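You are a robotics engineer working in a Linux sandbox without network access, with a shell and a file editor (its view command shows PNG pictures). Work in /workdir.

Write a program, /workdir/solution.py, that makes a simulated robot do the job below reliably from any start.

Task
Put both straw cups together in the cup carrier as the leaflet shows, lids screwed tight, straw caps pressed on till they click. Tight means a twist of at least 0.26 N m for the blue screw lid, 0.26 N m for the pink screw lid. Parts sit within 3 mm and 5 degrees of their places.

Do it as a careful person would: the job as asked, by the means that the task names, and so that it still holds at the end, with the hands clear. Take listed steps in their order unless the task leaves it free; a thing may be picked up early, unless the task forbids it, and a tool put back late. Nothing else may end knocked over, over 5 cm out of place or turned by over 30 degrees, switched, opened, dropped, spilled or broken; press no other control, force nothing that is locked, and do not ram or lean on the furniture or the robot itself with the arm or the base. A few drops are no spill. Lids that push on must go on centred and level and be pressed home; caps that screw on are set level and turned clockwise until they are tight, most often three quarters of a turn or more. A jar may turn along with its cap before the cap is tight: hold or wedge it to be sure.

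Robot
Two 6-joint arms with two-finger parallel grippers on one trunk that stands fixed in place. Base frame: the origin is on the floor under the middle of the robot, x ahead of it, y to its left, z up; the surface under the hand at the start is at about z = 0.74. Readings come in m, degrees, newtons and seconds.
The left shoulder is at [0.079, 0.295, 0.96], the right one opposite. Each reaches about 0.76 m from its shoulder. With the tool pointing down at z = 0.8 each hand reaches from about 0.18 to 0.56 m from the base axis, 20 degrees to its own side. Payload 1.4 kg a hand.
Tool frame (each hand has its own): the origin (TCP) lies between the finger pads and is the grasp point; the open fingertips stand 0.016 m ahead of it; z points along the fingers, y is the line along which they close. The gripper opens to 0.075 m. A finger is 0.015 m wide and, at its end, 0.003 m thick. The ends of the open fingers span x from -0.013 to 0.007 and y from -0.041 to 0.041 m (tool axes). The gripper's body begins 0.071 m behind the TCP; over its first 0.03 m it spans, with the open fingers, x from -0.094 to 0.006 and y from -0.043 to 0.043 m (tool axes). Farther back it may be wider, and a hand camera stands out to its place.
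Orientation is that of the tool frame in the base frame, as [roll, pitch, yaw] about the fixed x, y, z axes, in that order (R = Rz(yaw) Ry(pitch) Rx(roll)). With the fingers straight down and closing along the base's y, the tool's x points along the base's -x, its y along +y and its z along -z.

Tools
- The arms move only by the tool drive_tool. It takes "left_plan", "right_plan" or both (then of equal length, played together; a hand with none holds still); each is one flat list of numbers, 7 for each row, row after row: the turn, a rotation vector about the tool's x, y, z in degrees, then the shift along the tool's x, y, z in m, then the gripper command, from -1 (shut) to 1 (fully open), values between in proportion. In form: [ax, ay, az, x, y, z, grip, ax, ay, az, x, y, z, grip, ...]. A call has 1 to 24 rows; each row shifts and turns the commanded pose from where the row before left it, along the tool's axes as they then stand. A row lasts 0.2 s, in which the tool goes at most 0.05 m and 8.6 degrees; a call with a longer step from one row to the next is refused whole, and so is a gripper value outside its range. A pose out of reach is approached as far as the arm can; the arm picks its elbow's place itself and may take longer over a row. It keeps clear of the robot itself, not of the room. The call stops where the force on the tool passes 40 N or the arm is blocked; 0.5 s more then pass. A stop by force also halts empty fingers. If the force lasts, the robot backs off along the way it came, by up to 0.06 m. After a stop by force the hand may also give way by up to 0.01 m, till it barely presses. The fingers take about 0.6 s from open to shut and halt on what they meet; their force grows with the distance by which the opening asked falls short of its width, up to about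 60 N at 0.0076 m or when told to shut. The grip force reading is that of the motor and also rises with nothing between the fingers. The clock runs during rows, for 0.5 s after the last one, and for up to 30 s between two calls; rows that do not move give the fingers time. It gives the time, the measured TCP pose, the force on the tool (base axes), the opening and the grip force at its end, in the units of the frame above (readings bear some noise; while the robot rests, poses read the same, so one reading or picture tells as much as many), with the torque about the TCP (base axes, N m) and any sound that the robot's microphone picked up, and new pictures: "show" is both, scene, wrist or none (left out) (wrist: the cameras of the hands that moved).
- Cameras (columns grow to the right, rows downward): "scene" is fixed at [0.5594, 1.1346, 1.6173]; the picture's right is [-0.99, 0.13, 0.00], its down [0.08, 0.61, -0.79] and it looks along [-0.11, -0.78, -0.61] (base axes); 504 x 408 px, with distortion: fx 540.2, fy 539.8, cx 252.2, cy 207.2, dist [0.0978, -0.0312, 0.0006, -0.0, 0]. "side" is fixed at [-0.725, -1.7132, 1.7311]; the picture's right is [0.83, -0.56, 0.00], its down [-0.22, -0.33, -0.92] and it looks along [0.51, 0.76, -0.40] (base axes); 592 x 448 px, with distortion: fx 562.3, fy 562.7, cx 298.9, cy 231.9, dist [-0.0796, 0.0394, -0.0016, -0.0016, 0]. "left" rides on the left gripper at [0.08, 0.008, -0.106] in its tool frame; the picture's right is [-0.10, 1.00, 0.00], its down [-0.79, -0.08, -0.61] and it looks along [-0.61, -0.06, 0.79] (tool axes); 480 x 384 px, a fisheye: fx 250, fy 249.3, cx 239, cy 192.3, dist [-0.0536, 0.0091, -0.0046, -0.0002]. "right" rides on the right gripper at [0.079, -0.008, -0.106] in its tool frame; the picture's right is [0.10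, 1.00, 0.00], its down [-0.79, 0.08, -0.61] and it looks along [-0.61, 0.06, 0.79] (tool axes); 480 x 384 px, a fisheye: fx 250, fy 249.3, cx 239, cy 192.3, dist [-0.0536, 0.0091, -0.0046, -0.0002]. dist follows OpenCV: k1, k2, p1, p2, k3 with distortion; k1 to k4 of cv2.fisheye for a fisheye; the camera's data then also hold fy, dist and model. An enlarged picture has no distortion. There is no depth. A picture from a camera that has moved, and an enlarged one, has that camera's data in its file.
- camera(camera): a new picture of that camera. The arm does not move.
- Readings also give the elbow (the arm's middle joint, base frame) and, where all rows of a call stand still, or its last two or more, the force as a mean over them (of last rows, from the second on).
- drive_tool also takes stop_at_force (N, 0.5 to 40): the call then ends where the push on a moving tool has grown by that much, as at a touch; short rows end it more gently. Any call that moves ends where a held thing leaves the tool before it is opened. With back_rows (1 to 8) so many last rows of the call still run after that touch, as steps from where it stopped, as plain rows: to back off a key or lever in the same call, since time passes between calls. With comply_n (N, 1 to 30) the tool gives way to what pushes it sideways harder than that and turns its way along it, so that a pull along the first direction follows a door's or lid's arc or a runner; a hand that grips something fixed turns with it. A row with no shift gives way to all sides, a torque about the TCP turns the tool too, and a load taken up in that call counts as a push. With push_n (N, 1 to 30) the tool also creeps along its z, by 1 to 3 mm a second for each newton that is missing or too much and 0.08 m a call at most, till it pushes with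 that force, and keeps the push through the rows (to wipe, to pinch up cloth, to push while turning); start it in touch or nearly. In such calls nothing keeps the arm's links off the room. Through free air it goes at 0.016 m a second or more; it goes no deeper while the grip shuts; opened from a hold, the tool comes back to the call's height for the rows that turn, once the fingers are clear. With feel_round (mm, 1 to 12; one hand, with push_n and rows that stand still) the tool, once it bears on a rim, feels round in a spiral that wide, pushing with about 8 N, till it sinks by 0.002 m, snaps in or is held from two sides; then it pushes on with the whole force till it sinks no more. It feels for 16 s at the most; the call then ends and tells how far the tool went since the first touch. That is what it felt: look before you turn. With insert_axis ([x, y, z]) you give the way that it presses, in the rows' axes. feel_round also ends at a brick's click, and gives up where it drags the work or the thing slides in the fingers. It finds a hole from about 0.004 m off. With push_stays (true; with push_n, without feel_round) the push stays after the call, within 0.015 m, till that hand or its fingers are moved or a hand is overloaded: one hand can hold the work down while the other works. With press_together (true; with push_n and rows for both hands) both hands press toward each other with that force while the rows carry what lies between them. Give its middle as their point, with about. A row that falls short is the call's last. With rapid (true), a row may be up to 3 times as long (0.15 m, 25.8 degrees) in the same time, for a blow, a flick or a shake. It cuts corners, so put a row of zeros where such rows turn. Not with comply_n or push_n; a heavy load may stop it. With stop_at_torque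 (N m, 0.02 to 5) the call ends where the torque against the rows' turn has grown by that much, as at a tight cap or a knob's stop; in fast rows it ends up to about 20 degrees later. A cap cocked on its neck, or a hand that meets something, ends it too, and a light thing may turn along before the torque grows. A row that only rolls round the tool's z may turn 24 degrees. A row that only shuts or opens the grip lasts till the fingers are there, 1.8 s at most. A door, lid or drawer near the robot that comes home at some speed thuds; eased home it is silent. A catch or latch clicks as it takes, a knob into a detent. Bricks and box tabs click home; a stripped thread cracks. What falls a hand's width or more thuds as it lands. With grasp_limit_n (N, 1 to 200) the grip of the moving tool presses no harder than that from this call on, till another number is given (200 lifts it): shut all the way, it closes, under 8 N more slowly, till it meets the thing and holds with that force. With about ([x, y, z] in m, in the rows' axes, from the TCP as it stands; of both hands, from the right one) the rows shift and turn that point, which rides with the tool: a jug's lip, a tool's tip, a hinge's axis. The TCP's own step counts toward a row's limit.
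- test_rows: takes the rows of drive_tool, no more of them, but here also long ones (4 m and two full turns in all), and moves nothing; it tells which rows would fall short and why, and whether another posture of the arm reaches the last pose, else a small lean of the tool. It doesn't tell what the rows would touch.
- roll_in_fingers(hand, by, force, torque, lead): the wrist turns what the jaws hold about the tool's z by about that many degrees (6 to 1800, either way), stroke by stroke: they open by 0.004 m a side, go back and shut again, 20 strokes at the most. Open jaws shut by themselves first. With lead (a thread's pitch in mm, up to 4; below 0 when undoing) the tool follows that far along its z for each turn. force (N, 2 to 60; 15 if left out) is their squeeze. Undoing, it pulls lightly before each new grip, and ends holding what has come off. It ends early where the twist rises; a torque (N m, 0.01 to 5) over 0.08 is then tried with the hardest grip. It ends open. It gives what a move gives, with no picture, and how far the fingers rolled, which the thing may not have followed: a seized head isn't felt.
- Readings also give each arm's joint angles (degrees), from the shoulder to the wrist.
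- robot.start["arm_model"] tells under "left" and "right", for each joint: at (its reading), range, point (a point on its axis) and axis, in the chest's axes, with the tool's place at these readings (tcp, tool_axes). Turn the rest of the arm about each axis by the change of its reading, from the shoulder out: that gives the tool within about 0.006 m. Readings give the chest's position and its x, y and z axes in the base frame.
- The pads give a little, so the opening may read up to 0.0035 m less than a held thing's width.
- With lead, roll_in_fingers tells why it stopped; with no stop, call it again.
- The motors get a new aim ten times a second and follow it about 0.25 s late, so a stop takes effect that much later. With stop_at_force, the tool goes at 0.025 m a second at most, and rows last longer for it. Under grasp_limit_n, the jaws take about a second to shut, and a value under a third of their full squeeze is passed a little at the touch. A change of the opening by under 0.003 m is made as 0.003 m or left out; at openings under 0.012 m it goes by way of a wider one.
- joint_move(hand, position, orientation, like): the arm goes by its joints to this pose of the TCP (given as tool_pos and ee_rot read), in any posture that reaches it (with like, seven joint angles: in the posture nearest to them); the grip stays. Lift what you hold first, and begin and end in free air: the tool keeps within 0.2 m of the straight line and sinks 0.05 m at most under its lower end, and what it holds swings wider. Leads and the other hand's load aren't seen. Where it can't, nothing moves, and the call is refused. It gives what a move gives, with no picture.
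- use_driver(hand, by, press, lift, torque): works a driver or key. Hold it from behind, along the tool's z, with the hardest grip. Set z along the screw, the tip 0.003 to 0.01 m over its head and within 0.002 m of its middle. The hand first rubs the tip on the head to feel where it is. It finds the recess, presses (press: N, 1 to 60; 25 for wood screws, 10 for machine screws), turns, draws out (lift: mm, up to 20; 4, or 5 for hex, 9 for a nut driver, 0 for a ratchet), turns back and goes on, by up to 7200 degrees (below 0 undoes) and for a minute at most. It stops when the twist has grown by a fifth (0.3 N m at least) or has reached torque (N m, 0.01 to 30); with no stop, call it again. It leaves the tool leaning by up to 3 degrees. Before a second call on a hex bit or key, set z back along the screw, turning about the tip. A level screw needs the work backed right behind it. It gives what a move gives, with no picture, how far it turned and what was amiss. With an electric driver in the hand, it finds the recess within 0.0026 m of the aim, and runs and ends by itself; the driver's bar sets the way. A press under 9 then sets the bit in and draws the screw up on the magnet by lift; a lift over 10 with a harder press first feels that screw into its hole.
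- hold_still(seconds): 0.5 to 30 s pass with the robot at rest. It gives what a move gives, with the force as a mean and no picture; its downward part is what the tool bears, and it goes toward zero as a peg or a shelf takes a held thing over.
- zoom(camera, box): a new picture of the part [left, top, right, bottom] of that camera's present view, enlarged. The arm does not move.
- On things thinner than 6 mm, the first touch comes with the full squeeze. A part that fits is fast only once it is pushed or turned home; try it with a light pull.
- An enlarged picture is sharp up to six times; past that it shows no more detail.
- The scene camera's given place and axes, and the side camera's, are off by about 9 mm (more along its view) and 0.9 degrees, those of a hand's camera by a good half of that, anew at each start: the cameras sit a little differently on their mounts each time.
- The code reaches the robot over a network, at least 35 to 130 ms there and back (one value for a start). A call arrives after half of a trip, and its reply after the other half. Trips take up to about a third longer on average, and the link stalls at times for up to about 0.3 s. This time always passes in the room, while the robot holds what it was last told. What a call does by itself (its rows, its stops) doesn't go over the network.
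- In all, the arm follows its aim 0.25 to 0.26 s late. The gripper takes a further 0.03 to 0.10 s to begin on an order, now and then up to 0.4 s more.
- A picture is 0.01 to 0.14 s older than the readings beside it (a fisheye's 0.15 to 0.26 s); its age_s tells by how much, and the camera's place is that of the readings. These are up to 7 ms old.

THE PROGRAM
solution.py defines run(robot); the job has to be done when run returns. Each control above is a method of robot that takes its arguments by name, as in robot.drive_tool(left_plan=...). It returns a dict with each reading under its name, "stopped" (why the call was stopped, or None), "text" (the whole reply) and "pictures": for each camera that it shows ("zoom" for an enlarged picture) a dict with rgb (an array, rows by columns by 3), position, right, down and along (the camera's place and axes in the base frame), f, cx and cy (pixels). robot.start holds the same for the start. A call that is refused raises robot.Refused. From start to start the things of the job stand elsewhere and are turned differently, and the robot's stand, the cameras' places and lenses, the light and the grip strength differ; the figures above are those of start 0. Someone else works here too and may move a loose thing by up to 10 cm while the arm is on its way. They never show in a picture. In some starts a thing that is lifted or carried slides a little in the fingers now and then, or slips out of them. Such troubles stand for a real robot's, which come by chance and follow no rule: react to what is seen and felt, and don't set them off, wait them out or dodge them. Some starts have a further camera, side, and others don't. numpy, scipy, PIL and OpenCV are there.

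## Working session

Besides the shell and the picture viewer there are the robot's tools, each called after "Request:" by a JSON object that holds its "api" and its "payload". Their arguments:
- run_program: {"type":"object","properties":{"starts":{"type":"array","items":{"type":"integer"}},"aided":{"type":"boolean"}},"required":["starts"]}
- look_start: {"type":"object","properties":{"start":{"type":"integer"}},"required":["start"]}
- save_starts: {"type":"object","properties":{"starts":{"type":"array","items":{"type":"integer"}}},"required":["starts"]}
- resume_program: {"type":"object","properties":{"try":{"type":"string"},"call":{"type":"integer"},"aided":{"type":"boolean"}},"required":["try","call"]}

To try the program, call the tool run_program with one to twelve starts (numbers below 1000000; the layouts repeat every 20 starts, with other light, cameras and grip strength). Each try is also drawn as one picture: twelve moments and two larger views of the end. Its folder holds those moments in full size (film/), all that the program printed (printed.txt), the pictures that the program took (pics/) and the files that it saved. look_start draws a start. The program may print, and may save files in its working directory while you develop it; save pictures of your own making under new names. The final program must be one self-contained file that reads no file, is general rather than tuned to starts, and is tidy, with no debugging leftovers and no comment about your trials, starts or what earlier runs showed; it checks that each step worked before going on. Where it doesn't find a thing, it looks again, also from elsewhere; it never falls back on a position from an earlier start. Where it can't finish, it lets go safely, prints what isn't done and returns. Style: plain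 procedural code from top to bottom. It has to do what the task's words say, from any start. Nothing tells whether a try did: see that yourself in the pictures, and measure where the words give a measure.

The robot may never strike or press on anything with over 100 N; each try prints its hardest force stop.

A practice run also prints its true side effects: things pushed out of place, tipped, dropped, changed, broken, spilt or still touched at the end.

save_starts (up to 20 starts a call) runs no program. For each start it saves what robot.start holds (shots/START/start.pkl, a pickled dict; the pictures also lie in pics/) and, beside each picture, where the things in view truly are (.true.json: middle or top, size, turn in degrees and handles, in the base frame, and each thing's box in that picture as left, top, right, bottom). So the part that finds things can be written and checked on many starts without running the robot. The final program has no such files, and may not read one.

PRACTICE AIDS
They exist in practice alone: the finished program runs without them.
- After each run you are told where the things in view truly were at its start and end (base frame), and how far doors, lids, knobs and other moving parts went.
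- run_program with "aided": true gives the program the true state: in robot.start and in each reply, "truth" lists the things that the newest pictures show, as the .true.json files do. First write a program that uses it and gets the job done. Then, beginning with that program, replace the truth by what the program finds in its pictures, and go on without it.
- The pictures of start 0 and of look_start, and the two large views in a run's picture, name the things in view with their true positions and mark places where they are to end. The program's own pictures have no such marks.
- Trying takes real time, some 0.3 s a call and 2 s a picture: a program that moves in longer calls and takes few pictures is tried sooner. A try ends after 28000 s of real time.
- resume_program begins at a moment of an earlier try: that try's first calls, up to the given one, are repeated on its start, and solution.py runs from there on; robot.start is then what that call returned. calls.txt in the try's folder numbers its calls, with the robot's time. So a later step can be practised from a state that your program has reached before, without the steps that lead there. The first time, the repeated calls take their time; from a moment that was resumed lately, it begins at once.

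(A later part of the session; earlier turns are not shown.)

```bash
cd /workdir && ls -la . src dev && wc -l src/*.py
```

```text
.:
total 136
drwxr-xr-x 10 agent agent  4096 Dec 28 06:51 .
drwxr-xr-x 22 root  root   4096 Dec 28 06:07 ..
drwxr-xr-x  2 agent agent  4096 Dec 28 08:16 __pycache__
-rw-r--r--  1 agent agent 26418 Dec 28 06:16 all.txt
drwxr-xr-x  2 agent agent  4096 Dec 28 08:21 dev
drwxr-xr-x  2 agent agent  4096 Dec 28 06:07 pics
drwxr-xr-x 18 agent agent  4096 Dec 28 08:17 runs
drwxr-xr-x 22 agent agent  4096 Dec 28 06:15 shots
-rw-r--r--  1 agent agent 63544 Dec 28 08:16 solution.py
drwxr-xr-x  2 agent agent  4096 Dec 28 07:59 src
drwxr-xr-x  3 agent agent  4096 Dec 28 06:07 start0
drwxr-xr-x  2 agent agent  4096 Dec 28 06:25 v

dev:
total 227224
drwxr-xr-x  2 agent agent      4096 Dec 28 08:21 .
drwxr-xr-x 10 agent agent      4096 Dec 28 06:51 ..
-rw-r--r--  1 agent agent 145320651 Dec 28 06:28 ba.pkl
-rw-r--r--  1 agent agent       724 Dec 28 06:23 cam.py
-rw-r--r--  1 agent agent      1779 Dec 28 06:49 common.py
-rw-r--r--  1 agent agent      1419 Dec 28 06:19 e1.py
-rw-r--r--  1 agent agent      2217 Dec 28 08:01 e10.py
-rw-r--r--  1 agent agent      1001 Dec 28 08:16 e11.py
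-rw-r--r--  1 agent agent      2549 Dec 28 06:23 e2.py
-rw-r--r--  1 agent agent      2981 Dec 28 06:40 e3.py
-rw-r--r--  1 agent agent      1538 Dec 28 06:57 e4.py
-rw-r--r--  1 agent agent       811 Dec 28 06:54 e5.py
-rw-r--r--  1 agent agent      1951 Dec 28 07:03 e6.py
-rw-r--r--  1 agent agent      1302 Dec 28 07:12 e7.py
-rw-r--r--  1 agent agent      1373 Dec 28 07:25 e8.py
-rw-r--r--  1 agent agent      2537 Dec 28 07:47 e9.py
-rw-r--r--  1 agent agent      8215 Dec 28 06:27 fit0.py
-rw-r--r--  1 agent agent      3145 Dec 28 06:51 hook.py
-rw-r--r--  1 agent agent      1813 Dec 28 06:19 kin.py
-rw-r--r--  1 agent agent       469 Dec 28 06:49 load.py
-rwxr-xr-x  1 agent agent       111 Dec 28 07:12 mk.sh
-rw-r--r--  1 agent agent       717 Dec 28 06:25 mont.py
-rw-r--r--  1 agent agent  87148574 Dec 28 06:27 stops.pkl
-rw-r--r--  1 agent agent       402 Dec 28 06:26 t1.py
-rw-r--r--  1 agent agent      1746 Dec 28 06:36 t10.py
-rw-r--r--  1 agent agent      1526 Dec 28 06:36 t11.py
-rw-r--r--  1 agent agent       400 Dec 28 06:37 t12.py
-rw-r--r--  1 agent agent      4182 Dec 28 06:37 t13.py
-rw-r--r--  1 agent agent       695 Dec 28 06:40 t14.py
-rw-r--r--  1 agent agent      1209 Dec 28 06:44 t15.py
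-rw-r--r--  1 agent agent      1496 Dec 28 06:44 t16.py
-rw-r--r--  1 agent agent      1904 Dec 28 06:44 t17.py
-rw-r--r--  1 agent agent      1117 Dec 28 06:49 t18.py
-rw-r--r--  1 agent agent      1556 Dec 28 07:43 t19.py
-rw-r--r--  1 agent agent       894 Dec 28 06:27 t2.py
-rw-r--r--  1 agent agent      2719 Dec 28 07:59 t20.py
-rw-r--r--  1 agent agent       942 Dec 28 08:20 t21.py
-rw-r--r--  1 agent agent      1271 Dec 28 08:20 t22.py
-rw-r--r--  1 agent agent       801 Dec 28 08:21 t23.py
-rw-r--r--  1 agent agent       323 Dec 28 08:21 t24.py
-rw-r--r--  1 agent agent      2990 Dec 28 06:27 t3.py
-rw-r--r--  1 agent agent      1440 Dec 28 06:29 t4.py
-rw-r--r--  1 agent agent       679 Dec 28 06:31 t5.py
-rw-r--r--  1 agent agent      1465 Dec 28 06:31 t6.py
-rw-r--r--  1 agent agent       663 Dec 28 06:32 t7.py
-rw-r--r--  1 agent agent       880 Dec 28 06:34 t8.py
-rw-r--r--  1 agent agent      2333 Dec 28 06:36 t9.py
-rw-r--r--  1 agent agent      1648 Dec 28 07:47 x.py

src:
total 72
drwxr-xr-x  2 agent agent  4096 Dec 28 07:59 .
drwxr-xr-x 10 agent agent  4096 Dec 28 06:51 ..
-rw-r--r--  1 agent agent  7828 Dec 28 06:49 a_base.py
-rw-r--r--  1 agent agent 19750 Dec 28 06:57 b_vision.py
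-rw-r--r--  1 agent agent 11950 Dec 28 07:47 c_motion.py
-rw-r--r--  1 agent agent  4516 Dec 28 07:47 d_look.py
-rw-r--r--  1 agent agent  7750 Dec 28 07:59 f_plan.py
-rw-r--r--  1 agent agent  5956 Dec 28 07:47 g_skills.py
  218 src/a_base.py
  374 src/b_vision.py
  265 src/c_motion.py
  103 src/d_look.py
  160 src/f_plan.py
  144 src/g_skills.py
 1264 total
```

```bash
cd /workdir && cat src/a_base.py src/b_vision.py
```

```text
"""Put two straw cups together in their carrier.

The hand cameras find the parts by fitting their known outlines. The same fit tells where
each hand truly is, so the arms' errors are learnt on the way. Lengths are in metres (shape
tables in millimetres), angles in degrees unless a rotation vector holds them.
"""
import cv2
import numpy as np
from scipy.linalg import block_diag
from scipy.spatial.distance import cdist
from scipy.spatial.transform import Rotation

TABLE = 0.74
UP = np.array([0.0, 0.0, 1.0])
HANDS = ("left", "right")
COLOURS = ("blue", "pink")

things = {}
arms = {}
errors = {}


class Trouble(Exception):
    """A step did not work out."""


# ---------------------------------------------------------------- geometry

def rot(vector):
    return cv2.Rodrigues(np.asarray(vector, float))[0]


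def rotvec(R):
    return Rotation.from_matrix(R).as_rotvec()


def about(axis, degrees):
    return rot(np.radians(degrees) * np.eye(3)["xyz".index(axis)])


def unit(v):
    return v / (np.linalg.norm(v, axis=-1, keepdims=True) + 1e-12)


def skew(v):
    return np.array([[0, -v[2], v[1]], [v[2], 0, -v[0]], [-v[1], v[0], 0]])


def angle(a, b):
    return np.degrees(np.arccos(np.clip(unit(a) @ unit(b), -1, 1)))


def swing(a, b):
    """The shortest turn that takes direction a to direction b."""
    return rot(unit(np.cross(a, b)) * np.radians(angle(a, b)))


def compose(a, b):
    return a[0] + a[1] @ b[0], a[1] @ b[1]


def inverse(a):
    return -a[1].T @ a[0], a[1].T


def shifted(pose, by):
    return pose[0] + by, pose[1]


def twisted(pose, twist):
    return pose[0] + twist[3:], rot(twist[:3]) @ pose[1]


def twist_between(a, b):
    return np.r_[rotvec(b[1] @ a[1].T), b[0] - a[0]]


# ---------------------------------------------------------------- the arms' kinematics

SIDE = {"left": 1, "right": -1}
FINGERS_DOWN = np.diag([-1.0, 1.0, -1.0])
WRIST_TO_TCP = np.array([-0.044, 0.0, -0.1663])
JOINT_LOW = np.array([-140.0, -88, 2, -88, -88, -118])
JOINT_HIGH = np.array([140.0, 118, 175, 88, 88, 118])


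def arm_base(hand):
    return np.array([0.06, 0.3 * SIDE[hand], 0.96])


def chain(hand, q):
    """A point on each joint's axis, the axes, and the tool's pose."""
    base = arm_base(hand)
    R1 = about("z", q[0])
    shoulder = base + 0.02 * R1[:, 0]
    elbow = shoulder + 0.264 * (R1 @ about("y", q[1]))[:, 2]
    forearm_end = elbow + R1 @ about("y", q[1] + q[2] - 90) @ [0.245, 0, 0.06]
    R4 = R1 @ about("y", q[1] + q[2] + q[3] - 180)
    wrist = forearm_end - 0.074 * R4[:, 2]
    R6 = R4 @ about("x", q[4]) @ about("z", q[5])
    points = np.array([base, shoulder, elbow, forearm_end, wrist, wrist])
    axes = np.array([UP, R1[:, 1], R1[:, 1], R1[:, 1], R4[:, 0], R6[:, 2]])
    return points, axes, (wrist + R6 @ WRIST_TO_TCP, R6 @ FINGERS_DOWN)


def tool_at(hand, q):
    return chain(hand, q)[2]


def jacobian(hand, q):
    points, axes, (tcp, _) = chain(hand, q)
    return np.vstack([axes.T, np.cross(axes, tcp - points).T])


def joints_for(hand, pose):
    """The joint angles for a tool pose; out of reach, the elbow's is beyond its range."""
    G = pose[1] @ FINGERS_DOWN
    w = pose[0] - G @ WRIST_TO_TCP - arm_base(hand)
    turn = np.degrees(np.arctan2(w[1], w[0]))
    M = about("z", -turn) @ G
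    pitch = np.arctan2(M[0, 2], M[2, 2])
    lean, roll = -np.arcsin(np.clip(M[1, 2], -1, 1)), np.arctan2(M[1, 0], M[1, 1])
    out, up = np.hypot(w[0], w[1]) - 0.02 + 0.074 * np.sin(pitch), w[2] + 0.074 * np.cos(pitch)
    span, upper, fore = np.hypot(out, up), 0.264, np.hypot(0.245, 0.06)
    bend = np.arccos(np.clip((span ** 2 - upper ** 2 - fore ** 2) / (2 * upper * fore), -1, 1))
    lift = np.arctan2(out, up) - np.arctan2(fore * np.sin(bend), upper + fore * np.cos(bend))
    lift, bend, pitch, lean, roll = np.degrees([lift, bend, pitch, lean, roll])
    elbow = bend + 13.76
    q = np.array([turn, lift, elbow, pitch - lift - elbow + 180, lean, roll])
    if span > upper + fore:
        q[2] = 1 - 1000 * (span - upper - fore)
    return q


def joint_room(q):
    """Degrees to the nearest joint limit; a nearly straight elbow counts as one."""
    return min((q - JOINT_LOW).min(), (JOINT_HIGH - q).min(), (q[2] - 24) / 2)


# ---------------------------------------------------------------- where the hands truly are
# The true pose differs from the read one by a twist. That twist is a Gaussian process over
# the postures: offsets and slow drifts of the joints, their play, and errors of the mounts.

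JOINT_OFFSET = np.radians([1.0, 1.0, 1.2, 2.0, 2.0, 3.0])
JOINT_DRIFT = np.radians([0.3, 0.4, 0.4, 0.5, 0.5, 0.5])
JOINT_PLAY = np.radians([0.15, 0.12, 0.12, 0.2, 0.2, 0.25])
MOUNT_ERROR = np.r_[np.radians([0.7, 0.7, 0.7]), 0.003, 0.003, 0.003]
TOOL_ERROR = np.r_[np.radians([0.7, 0.7, 0.7]), 0.001, 0.001, 0.001]
LOOSE_ERROR = np.r_[np.radians([0.3, 0.3, 0.3]), 0.001, 0.001, 0.001]
MAP_ERROR = np.r_[0, 0, np.radians(3), 0.02, 0.02, 0.005]


def posture(hand, q):
    """What the error process needs to know about a posture."""
    tcp, R = tool_at(hand, q)

    def lever(point):
        return np.block([[np.eye(3), np.zeros((3, 3))], [-skew(tcp - point), np.eye(3)]])

    J = jacobian(hand, q)
    fixed = np.hstack([J * JOINT_OFFSET, lever(arm_base(hand)) * MOUNT_ERROR,
                       np.kron(np.eye(2), R) * TOOL_ERROR])
    return dict(hand=hand, q=q, J=J, fixed=fixed, map=lever([0.45, 0, TABLE]) * MAP_ERROR,
                travel=arms[hand]["travel"] + abs(q - arms[hand]["q"]))


def covariance(rows, columns):
    def stack(postures, key):
        return np.array([p[key] for p in postures])

    def outer(key, weight=None):
        a, b = stack(rows, key), stack(columns, key)
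        if weight is None:
            return np.einsum("aik,bjk->aibj", a, b)
        return np.einsum("aik,abk,bjk->aibj", a, weight, b)

    apart = stack(rows, "q")[:, None] - stack(columns, "q")
    near = np.exp(-0.5 * ((apart / 45) ** 2).sum(2))
    moved = abs(stack(rows, "travel")[:, None] - stack(columns, "travel"))
    joints = near[..., None] * JOINT_DRIFT ** 2 + np.exp(-moved / 6) * JOINT_PLAY ** 2
    own = outer("fixed") + outer("J", joints) + np.einsum("ab,ij->aibj", near, np.diag(LOOSE_ERROR ** 2))
    same = stack(rows, "hand")[:, None] == stack(columns, "hand")
    return (own * same[:, None, :, None] + outer("map")).reshape(6 * len(rows), -1)


def learn(view, information):
    """Take in the tool pose that was fitted to a view, with the information it carries."""
    (expected,), doubt = errors_at([view["posture"]])
    twist = twist_between(view["read"], view["tool"])
    evidence = information @ twist + np.linalg.solve(doubt, twist - expected)
    fixes = errors.get("fixes", [])[-79:] + [dict(view["posture"], information=information, evidence=evidence)]
    known = block_diag(*[fix["information"] for fix in fixes])
    gain = np.linalg.inv(np.eye(len(known)) + known @ covariance(fixes, fixes))
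    errors.update(fixes=fixes, weights=gain @ np.concatenate([fix["evidence"] for fix in fixes]), certainty=gain @ known)


def errors_at(postures):
    """The expected twists from the read poses to the true ones, and their covariance."""
    prior = covariance(postures, postures)
    if not errors:
        return np.zeros((len(postures), 6)), prior
    link = covariance(postures, errors["fixes"])
    return (link @ errors["weights"]).reshape(-1, 6), prior - link @ errors["certainty"] @ link.T


def true_pose(hand, q=None):
    q = arms[hand]["q"] if q is None else q
    return twisted(tool_at(hand, q), errors_at([posture(hand, q)])[0][0])


def true_joints(hand, pose):
    """The joint readings at which the tool truly has this pose."""
    q = joints_for(hand, pose)
    for _ in range(2):
        q = joints_for(hand, twisted(pose, -errors_at([posture(hand, q)])[0][0]))
    return q


# ---------------------------------------------------------------- shapes (mm)
# Round parts: the outer profile as (radius, height), from the bottom up, and rings marked on
# them as (radius, height, face, which side is the brighter or coloured one).

PROFILE = {
    "bumper": [(28.6, 0), (29.55, 1.5), (29.55, 32)],
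    "cup": [(24.3, 0), (26, 1.5), (26, 82), (24.2, 82), (24.2, 94)],
    "basket": [(19, 0), (19, 69.6), (23.5, 69.6), (23.5, 79)],
    "lid": [(29, 0), (29, 22), (27.3, 24.5), (8.2, 24.5), (8.2, 30)],
    "straw": [(3.9, 0), (3.9, 111.5), (6.7, 111.5), (6.7, 114.5), (3.9, 114.5), (3.9, 129), (3.4, 130)],
    "cap": [(9, 0), (9, 19), (5.3, 24)],
}
RINGS = {
    "bumper": [(26.35, 32, "top", 1)],
    "cup": [(20.45, 94, "top", 1)],
    "basket": [(17, 79, "top", 1)],
    "lid": [(5.5, 30, "top", 1)],
    "straw": [],
    "cap": [(4.5, 0, "bottom", 1)],
}
STRIPES = (47.9, 52.4, 56.9, 61.4, 65.9, 70.4)
CARRIER = (100, 49, 16.6)
POCKET = (52, 3, 30.5)
LABEL = (24, -44.7, -32)
STAND = (60, 30, 40)
LEAFLET = (210, 300, 30)
LEAFLET_DISC = (64, 137.5, 52, 21)
CHANNEL = {"blue": 0, "pink": 1, "white": 2, "wood": 3}

# A finger, as (x, y beyond half the opening, z) in the tool frame.
FINGER_EDGE = [(7.3, 7.3, -14.4), (7.6, 1.85, 13.6), (5.8, 0.2, 15.4), (-5.5, 0.0, 14.6), (-33.1, 0.9, -17.3)]
FINGER_BASE = [(4, 4, -56), (7, 25, -45), (7, 31, -66), (6, 7, -70), (-60, 5, -62), (-60, 31, -66)]
CAMERA_AT = np.array([0.0795, 0.0078, -0.1055])

edge_cache = {}


def ring(radius, height, middle=(0, 0)):
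    """Points on a level circle, and the radial directions there."""
    turn = np.linspace(0, 2 * np.pi, int(max(28, 2.2 * radius)), endpoint=False)
    radial = np.c_[np.cos(turn), np.sin(turn), 0 * turn]
    return radius * radial + [*middle, height], radial


def samples(points, along, inward, channel, face, other=None, fine=False):
    """Edge samples. With two faces they count where the outline runs, else where the face shows."""
    columns = [points, along, inward, face, face if other is None else other]
    flags = [channel, other is not None, fine]
    return np.hstack([np.broadcast_to(c, points.shape) for c in columns] + [np.tile(flags, (len(points), 1))])


def rectangle(x0, x1, y0, y1, height, channel, spacing, sign=1):
    corners = np.array([(x0, y0, height), (x1, y0, height), (x1, y1, height), (x0, y1, height)], float)
    sides = []
    for a, b in zip(corners, np.roll(corners, -1, 0)):
        count = int(max(3, np.linalg.norm(b - a) / spacing))
        points = a + np.outer((np.arange(count) + 0.5) / count, b - a)
        sides.append(samples(points, unit(b - a), sign * np.cross(UP, unit(b - a)), channel, UP))
    return sides


def fixed_edges(kind, colour):
    """The edges of a thing that stay in place whichever way it is seen."""
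    channel, light, edges = CHANNEL[colour], CHANNEL["white"], []
    if kind == "carrier":
        x, y, top = CARRIER
        edges += rectangle(-x, x, -y, y, top, light, 5)
        for name, middle in zip(COLOURS, (-POCKET[0], POCKET[0])):
            points, radial = ring(POCKET[2], top, (middle, POCKET[1]))
            edges.append(samples(points, np.cross(UP, radial), radial, light, UP, fine=True))
            edges += rectangle(middle - LABEL[0], middle + LABEL[0], *LABEL[1:], top, CHANNEL[name], 3)
    elif kind == "stand":
        x, y, top = STAND
        for side in rectangle(-x, x, -y, y, top, channel, 4):
            edges.append(samples(side[:, :3], side[:, 3:6], side[:, 6:9] - UP, channel, UP, -side[:, 6:9]))
    elif kind == "leaflet":
        for name, middle in zip(COLOURS, LEAFLET_DISC):
            points, radial = ring(LEAFLET_DISC[3], 0, (middle, LEAFLET_DISC[2]))
            edges.append(samples(points, np.cross(UP, radial), -radial, CHANNEL[name], UP))
            edges += rectangle(middle - 17, middle + 17, 18.5, 27.5, 0, CHANNEL[name], 4)
        edges += rectangle(30, 171.5, 15.5, 84.5, 0, light, 5, sign=-1)
    else:
        corners = np.array([(0, 0)] + PROFILE[kind] + [(0, PROFILE[kind][-1][1])], float)
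        runs = unit(np.diff(corners, axis=0))
        for (radius, height), before, after in zip(corners[1:-1], runs[:-1], runs[1:]):
            if before[0] * after[1] - before[1] * after[0] > 0:
                points, radial = ring(radius, height)
                a, b = (run[1] * radial - run[0] * UP for run in (before, after))
                edges.append(samples(points, np.cross(UP, radial), -a - b, channel, a, b))
        for radius, height, face, sign in RINGS[kind]:
            points, radial = ring(radius, height)
            edges.append(samples(points, np.cross(UP, radial), sign * radial, light, UP if face == "top" else -UP))
        for i, height in enumerate(STRIPES if kind == "cup" else ()):
            points, radial = ring(PROFILE["cup"][1][0], height)
            edges.append(samples(points, np.cross(UP, radial), UP if i % 2 else -UP, channel, radial, fine=True)[::2])
    return np.vstack(edges)


def edges_of(thing, eye):
    """A thing's edges as seen from a point: places, directions, inward vectors, channels, fineness."""
    kind, (p, R) = thing["kind"], thing["pose"]
    key = kind, thing["colour"]
    if key not in edge_cache:
        edge_cache[key] = fixed_edges(*key)
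    edges, eye = edge_cache[key], 1000 * R.T @ (eye - p)
    view = unit(eye - edges[:, :3])
    a, b = (view * edges[:, 9:12]).sum(1), (view * edges[:, 12:15]).sum(1)
    edges = [edges[np.where(edges[:, 16] > 0, a * b < 0, a > 0.2)]]
    profile = PROFILE.get(kind, [])
    for (radius, low), (radius_above, high) in zip(profile, profile[1:]):
        if radius == radius_above and np.hypot(*eye[:2]) > 1.3 * radius:
            count = int(max(3, min(high - low, 60) / 2.5))
            heights = low + (high - low) * (np.arange(count) + 0.5) / count
            for sign in (-1, 1):
                turn = np.arctan2(eye[1], eye[0]) + sign * np.arccos(radius / np.hypot(*eye[:2]))
                radial = np.array([np.cos(turn), np.sin(turn), 0])
                edges.append(samples(radius * radial + np.outer(heights, UP), UP, -radial,
                                     CHANNEL[thing["colour"]], radial))
    edges = np.vstack(edges)
    return (p + edges[:, :3] @ (thing.get("squeeze", np.eye(3)) @ R).T / 1000, edges[:, 3:6] @ R.T,
            edges[:, 6:9] @ R.T, edges[:, 15].astype(int), edges[:, 17] > 0)


def solids(kind):
    """A thing as cylinders (radius, low, high) or as one box (low corner, high corner)."""
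    if kind in PROFILE:
        profile = PROFILE[kind]
        return [((r0 + r1) / 2000, z0 / 1000, z1 / 1000)
                for (r0, z0), (r1, z1) in zip(profile, profile[1:]) if z1 > z0]
    if kind == "leaflet":
        return [(np.array([-LEAFLET[0], 0, -6]) / 1000, np.array([LEAFLET[0], LEAFLET[1], 0]) / 1000)]
    size = np.array(CARRIER if kind == "carrier" else STAND) / 1000
    return [(size * [-1, -1, 0], size)]


def hidden(points, eye, among):
    """Which points have one of these things between them and the eye."""
    covered, skin = np.zeros(len(points), bool), 0.0005
    for thing in among:
        p, R = thing["pose"][0], np.linalg.inv(thing.get("squeeze", np.eye(3))) @ thing["pose"][1]
        start, ray = (points - p) @ R, (eye - points) @ R + 1e-9
        for solid in solids(thing["kind"]):
            if len(solid) == 2:
                a, b = (solid[0] + skin - start) / ray, (solid[1] - skin - start) / ray
                enter, leave = np.minimum(a, b).max(1), np.maximum(a, b).min(1)
            else:
                radius, low, high = solid
                a, b = (low + skin / 2 - start[:, 2]) / ray[:, 2], (high - skin / 2 - start[:, 2]) / ray[:, 2]
                run = (ray[:, :2] ** 2).sum(1)
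                middle = -(start[:, :2] * ray[:, :2]).sum(1) / run
                half = middle ** 2 - ((start[:, :2] ** 2).sum(1) - (radius - skin) ** 2) / run
                half = np.sqrt(np.maximum(half, 0))
                enter = np.maximum(np.minimum(a, b), middle - half)
                leave = np.minimum(np.maximum(a, b), middle + half)
            covered |= np.minimum(leave, 1) > np.maximum(enter, 0) + 1e-6
    return covered


# ---------------------------------------------------------------- pictures

def nominal_mount(hand):
    s = SIDE[hand]
    return CAMERA_AT * [1, s, 1], about("z", 90 + 5.6 * s) @ about("x", -37.74)


def project(picture, points):
    """Pixels of points given in the camera's frame."""
    x, y, z = points.T
    if picture.get("model") == "fisheye":
        off = np.hypot(x, y) + 1e-12
        turn = np.minimum(np.arctan2(off, z), 1.6)
        scale = turn * np.polyval([*picture["dist"][::-1], 1], turn ** 2) / off
    else:
        scale = 1 / np.maximum(z, 1e-3)
    return np.c_[picture["f"] * x * scale + picture["cx"], picture.get("fy", picture["f"]) * y * scale + picture["cy"]]


def pixels(picture, camera, points):
    return project(picture, (np.atleast_2d(points) - camera[0]) @ camera[1])


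def on_level(picture, camera, pixel, height):
    """Where the ray through a pixel of a fisheye picture meets a level plane."""
    x, y = (pixel[0] - picture["cx"]) / picture["f"], (pixel[1] - picture["cy"]) / picture["fy"]
    turn = off = np.hypot(x, y) + 1e-9
    for _ in range(8):
        turn = off / np.polyval([*picture["dist"][::-1], 1], turn ** 2)
    ray = camera[1] @ [np.sin(turn) * x / off, np.sin(turn) * y / off, np.cos(turn)]
    return camera[0] + ray * (height - camera[0][2]) / min(ray[2], -1e-3)


def finger_points(outline, gap, side):
    return (np.array(outline) + [0, 500 * gap, 0]) * [1, side, 1] / 1000


def free_pixels(picture, mount, gap):
    """Where a picture shows neither the hand's own gripper nor the lens's dark corners."""
    height, width = picture["rgb"].shape[:2]
    free = np.full((height, width), 255, np.uint8)
    if picture.get("model") == "fisheye":
        v, u = np.mgrid[:height, :width]
        free[np.hypot(u - picture["cx"], v - picture["cy"]) > 236] = 0
    body = np.array([(x, y, z) for x in (0.008, -0.09) for y in (-0.05, 0, 0.05) for z in (-0.068, -0.13)])
    parts = [body]
    for side in (-1, 1):
        edge, base = finger_points(FINGER_EDGE, gap, side), finger_points(FINGER_BASE, gap, side)
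        parts += [edge, np.vstack([edge[[0, 3, 4]], base])]
    for part in parts:
        part = (part[:, None] + np.linspace(0, 1, 5)[:, None, None, None] * (part - part[:, None])).reshape(-1, 3)
        hull = cv2.convexHull(np.clip(pixels(picture, mount, part), -8000, 8000).astype(np.int32))
        cv2.fillConvexPoly(free, hull, 0)
    margin = 2 * int(1.5 + picture["f"] / 200) + 1
    return cv2.erode(free, np.ones((margin, margin), np.uint8), borderValue=0) > 0


def prepare(picture, hand, gap):
    """A picture with even colours and a mask of the pixels that show the room."""
    arm = arms[hand]
    image = cv2.GaussianBlur(picture["rgb"].astype(np.float32), (0, 0), 0.7 if picture["f"] < 400 else 1.1)
    return dict(picture, image=image * arm["balance"], free=free_pixels(picture, arm["mount"], gap))


def tones(rgb):
    """How blue, how pink, how bright and how wood-coloured pixels are; a part's edge steps by about 1."""
    r, g, b = np.moveaxis(rgb, -1, 0)
    total = r + g + b + 30
    return np.stack([np.clip((b - r) / total / 0.25, 0, 1),
                     np.clip((r - g + np.minimum(b - g, 0)) / total / 0.09, 0, 1),
                     np.log(r + g + 20) / 0.22,
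                     np.clip((g - b) / total / 0.08, 0, 1)], -1)


def find_edges(picture, at, inward, channel, reach):
    """Along each line across an expected edge, the offset of the best step of the right kind."""
    offsets = np.arange(-np.ceil(reach) - 3, np.ceil(reach) + 3.1, 0.5)
    line = (at[:, None] + inward[:, None] * offsets[:, None]).astype(np.float32)
    rgb = cv2.remap(picture["image"], line[..., 0], line[..., 1], cv2.INTER_LINEAR, borderMode=cv2.BORDER_REPLICATE)
    free = cv2.remap(picture["free"].view(np.uint8), line[..., 0], line[..., 1], cv2.INTER_NEAREST)[:, 4:-4] > 0
    row = np.arange(len(at))
    tone = tones(rgb)[row, :, channel]
    step = np.clip(tone[:, 8:] - tone[:, :-8], 0, 1.5)
    slope = ((rgb[:, 5:-3] - rgb[:, 3:-5]) * unit(rgb[:, 8:] - rgb[:, :-8])).sum(2)
    offsets, peak = offsets[4:-4], np.zeros(step.shape, bool)
    peak[:, 1:-1] = (slope[:, 1:-1] >= slope[:, :-2]) & (slope[:, 1:-1] > np.maximum(slope[:, 2:], 1.5))
    score = peak * free * (step > 0.3) * step * np.exp(-0.5 * (offsets / reach) ** 2)
    best = np.clip(score.argmax(1), 1, len(offsets) - 2)
    before, top, after = (slope[row, best + k] for k in (-1, 0, 1))
    offset = offsets[best] + 0.25 * np.clip((before - after) / np.minimum(before - 2 * top + after, -1e-6), -1, 1)
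    return offset, np.minimum(step[row, best], 1) * (score[row, best] > 0)


def measure(picture, camera, edges, reach):
    """Match edges in a picture: which are in view, their offsets and strengths, and d(offset)/d(point)."""
    points, along, inward, channel = edges
    at = pixels(picture, camera, points)
    height, width = picture["free"].shape
    u, v = np.round(at).astype(int).T
    seen = picture["free"][np.clip(v, 0, height - 1), np.clip(u, 0, width - 1)]
    seen &= (points - camera[0]) @ camera[1][:, 2] > 0.02
    if not seen.any():
        return seen, np.zeros(0), np.zeros(0), np.zeros((0, 3))
    at = at[seen]
    slopes = np.stack([pixels(picture, camera, points[seen] + d) - at for d in 1e-5 * np.eye(3)], 2) / 1e-5
    tangent = unit(np.einsum("nij,nj->ni", slopes, along[seen]))
    normal = np.c_[tangent[:, 1], -tangent[:, 0]]
    normal *= np.where(np.einsum("ni,nij,nj->n", normal, slopes, inward[seen]) < 0, -1, 1)[:, None]
    offset, strength = find_edges(picture, at, normal, channel[seen], reach)
    return seen, offset, strength, np.einsum("ni,nij->nj", normal, slopes)


def narrowing(widest):
    return [reach for reach in (22, 16, 12, 9, 7, 5, 4, 3, 2.5) if reach <= widest] + [2, 2]


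def match(view, items, blockers, reach):
    """All matches of the items' edges in a view: points, owners, offsets, strengths and slopes."""
    camera = compose(view["tool"], view["mount"])
    parts = [edges_of(item, camera[0]) for item in items]
    owner = np.concatenate([np.full(len(part[0]), i) for i, part in enumerate(parts)])
    *edges, fine = (np.concatenate(column) for column in zip(*parts))
    use = ~hidden(edges[0], camera[0], [*items, *blockers]) & (~fine | (reach <= 3))
    edges, owner, found = [column[use] for column in edges], owner[use], []
    for picture in view["pictures"]:
        zoom = max(1, picture["f"] / 250) ** (0.9 if reach > 3 else 0.6)
        seen, offset, strength, slope = measure(picture, camera, edges, reach * zoom)
        found.append((edges[0][seen], owner[seen], offset / zoom, strength, slope / zoom))
    return [np.concatenate(column) for column in zip(*found)]


def fit(views, doubt, items, widest, blockers=()):
    """Fit the views' tool poses and the items' poses to the pictures, in place.

    doubt is the covariance of the tools' twists. Each item is a thing with a covariance of its
    own under "doubt"; a "held" one moves with the tool. The items get "shown" (edge samples in
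    each view) and "fitting" (those of them that fit). Returns the covariance after the fit.
    """
    first = 6 * len(views)
    prior = block_diag(*[np.linalg.inv(block + 1e-12 * np.eye(len(block)))
                         for block in [doubt] + [item["doubt"] for item in items]])
    riding = np.array([bool(item.get("held")) for item in items])
    total = np.zeros(len(prior))
    for reach in narrowing(widest):
        pivots = np.array([item["pose"][0] + item["pose"][1][:, 2] * item.get("pivot", 0) for item in items])
        rows = []
        for v, view in enumerate(views):
            points, owner, offset, strength, slope = match(view, items, blockers, reach)
            J = np.zeros((len(points), len(prior)))
            J[:, 6 * v:6 * v + 6] = -np.c_[np.cross(points - view["tool"][0], slope), slope] * ~riding[owner, None]
            J[np.arange(len(points))[:, None], first + 6 * owner[:, None] + np.arange(6)] = np.c_[
                np.cross(points - pivots[owner], slope), slope]
            noise = (0.2 + 0.04 * reach) ** 2 + (0.0001 * np.linalg.norm(slope, axis=1)) ** 2
            crowd = np.maximum(1, np.bincount(owner, minlength=len(items))[owner] / 30)
            rows.append((J, offset, strength / noise / crowd, owner * len(views) + v))
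        J, offset, weight, group = (np.concatenate(column) for column in zip(*rows))
        step = np.zeros(len(prior))
        for width in (1, 0.6, 0.4, 0.3, 0.3):
            robust = weight / (1 + ((offset - J @ step) / (width * reach)) ** 2) ** 2
            information = J.T @ (J * robust[:, None]) + prior
            step = np.linalg.solve(information, J.T @ (robust * offset) - prior @ total)
        total += step
        before = views[0]["tool"]
        for view, twist in zip(views, step.reshape(-1, 6)):
            view["tool"] = twisted(view["tool"], twist)
        for item, pivot, twist, rides in zip(items, pivots, step[first:].reshape(-1, 6), riding):
            turn = rot(twist[:3])
            item["pose"] = pivot + twist[3:] + turn @ (item["pose"][0] - pivot), turn @ item["pose"][1]
            if rides:
                item["pose"] = compose(views[0]["tool"], compose(inverse(before), item["pose"]))
    fitting = (weight > 0) & (abs(offset - J @ step) < 1)
    for key, which in (("shown", group), ("fitting", group[fitting])):
        for item, counts in zip(items, np.bincount(which, minlength=len(items) * len(views)).reshape(len(items), -1)):
            item[key] = counts
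    return np.linalg.inv(information)


def support(item):
    return item["fitting"].sum() / max(1, item["shown"].sum())


def finger_edges(gap):
    rows = []
    for side in (-1, 1):
        corners = finger_points(FINGER_EDGE, gap, side)
        inside = corners[[0, 1, 3, 4]].mean(0)
        for a, b, count in zip(corners, corners[1:], (24, 6, 10, 24)):
            points = a + np.outer((np.arange(count) + 0.5) / count, b - a)
            rows.append(np.c_[points, np.tile(unit(b - a), (count, 1)), points - inside])
    rows = np.vstack(rows)
    return rows[:, :3], rows[:, 3:6], rows[:, 6:], np.full(len(rows), CHANNEL["white"])


def calibrate_camera(hand, pictures, gap):
    """Find the camera's colour cast, and its true place on the hand from the open fingers."""
    mount = nominal_mount(hand)
    free = free_pixels(pictures[0], mount, gap)
    free[170:] = False
    grey = np.median(np.concatenate([picture["rgb"][free] for picture in pictures]), axis=0)
    arms[hand]["balance"] = (grey.mean() / grey).astype(np.float32)
    brightest = np.max([picture["rgb"] for picture in pictures], axis=0).astype(np.float32)
    image = cv2.GaussianBlur(np.minimum(brightest, 0.8 * grey.mean()), (0, 0), 0.7)
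    picture = dict(pictures[0], image=image, free=np.ones(free.shape, bool))
    edges, total = finger_edges(gap), np.zeros(6)
    prior = np.diag(np.r_[np.radians([0.35] * 3), [0.004] * 3] ** -2.0)
    for reach in narrowing(16):
        seen, offset, strength, slope = measure(picture, mount, edges, reach)
        J, step = -np.c_[np.cross(edges[0][seen] - mount[0], slope), slope], np.zeros(6)
        for width in (1, 0.6, 0.4, 0.3):
            weight = strength / (1 + ((offset - J @ step) / (width * reach)) ** 2) / (0.25 * reach) ** 2
            step = np.linalg.solve(J.T @ (J * weight[:, None]) + prior, J.T @ (weight * offset) - prior @ total)
        mount, total = twisted(mount, step), total + step
    arms[hand]["mount"] = mount
    return np.mean((strength > 0) & (abs(offset) < 1))
```

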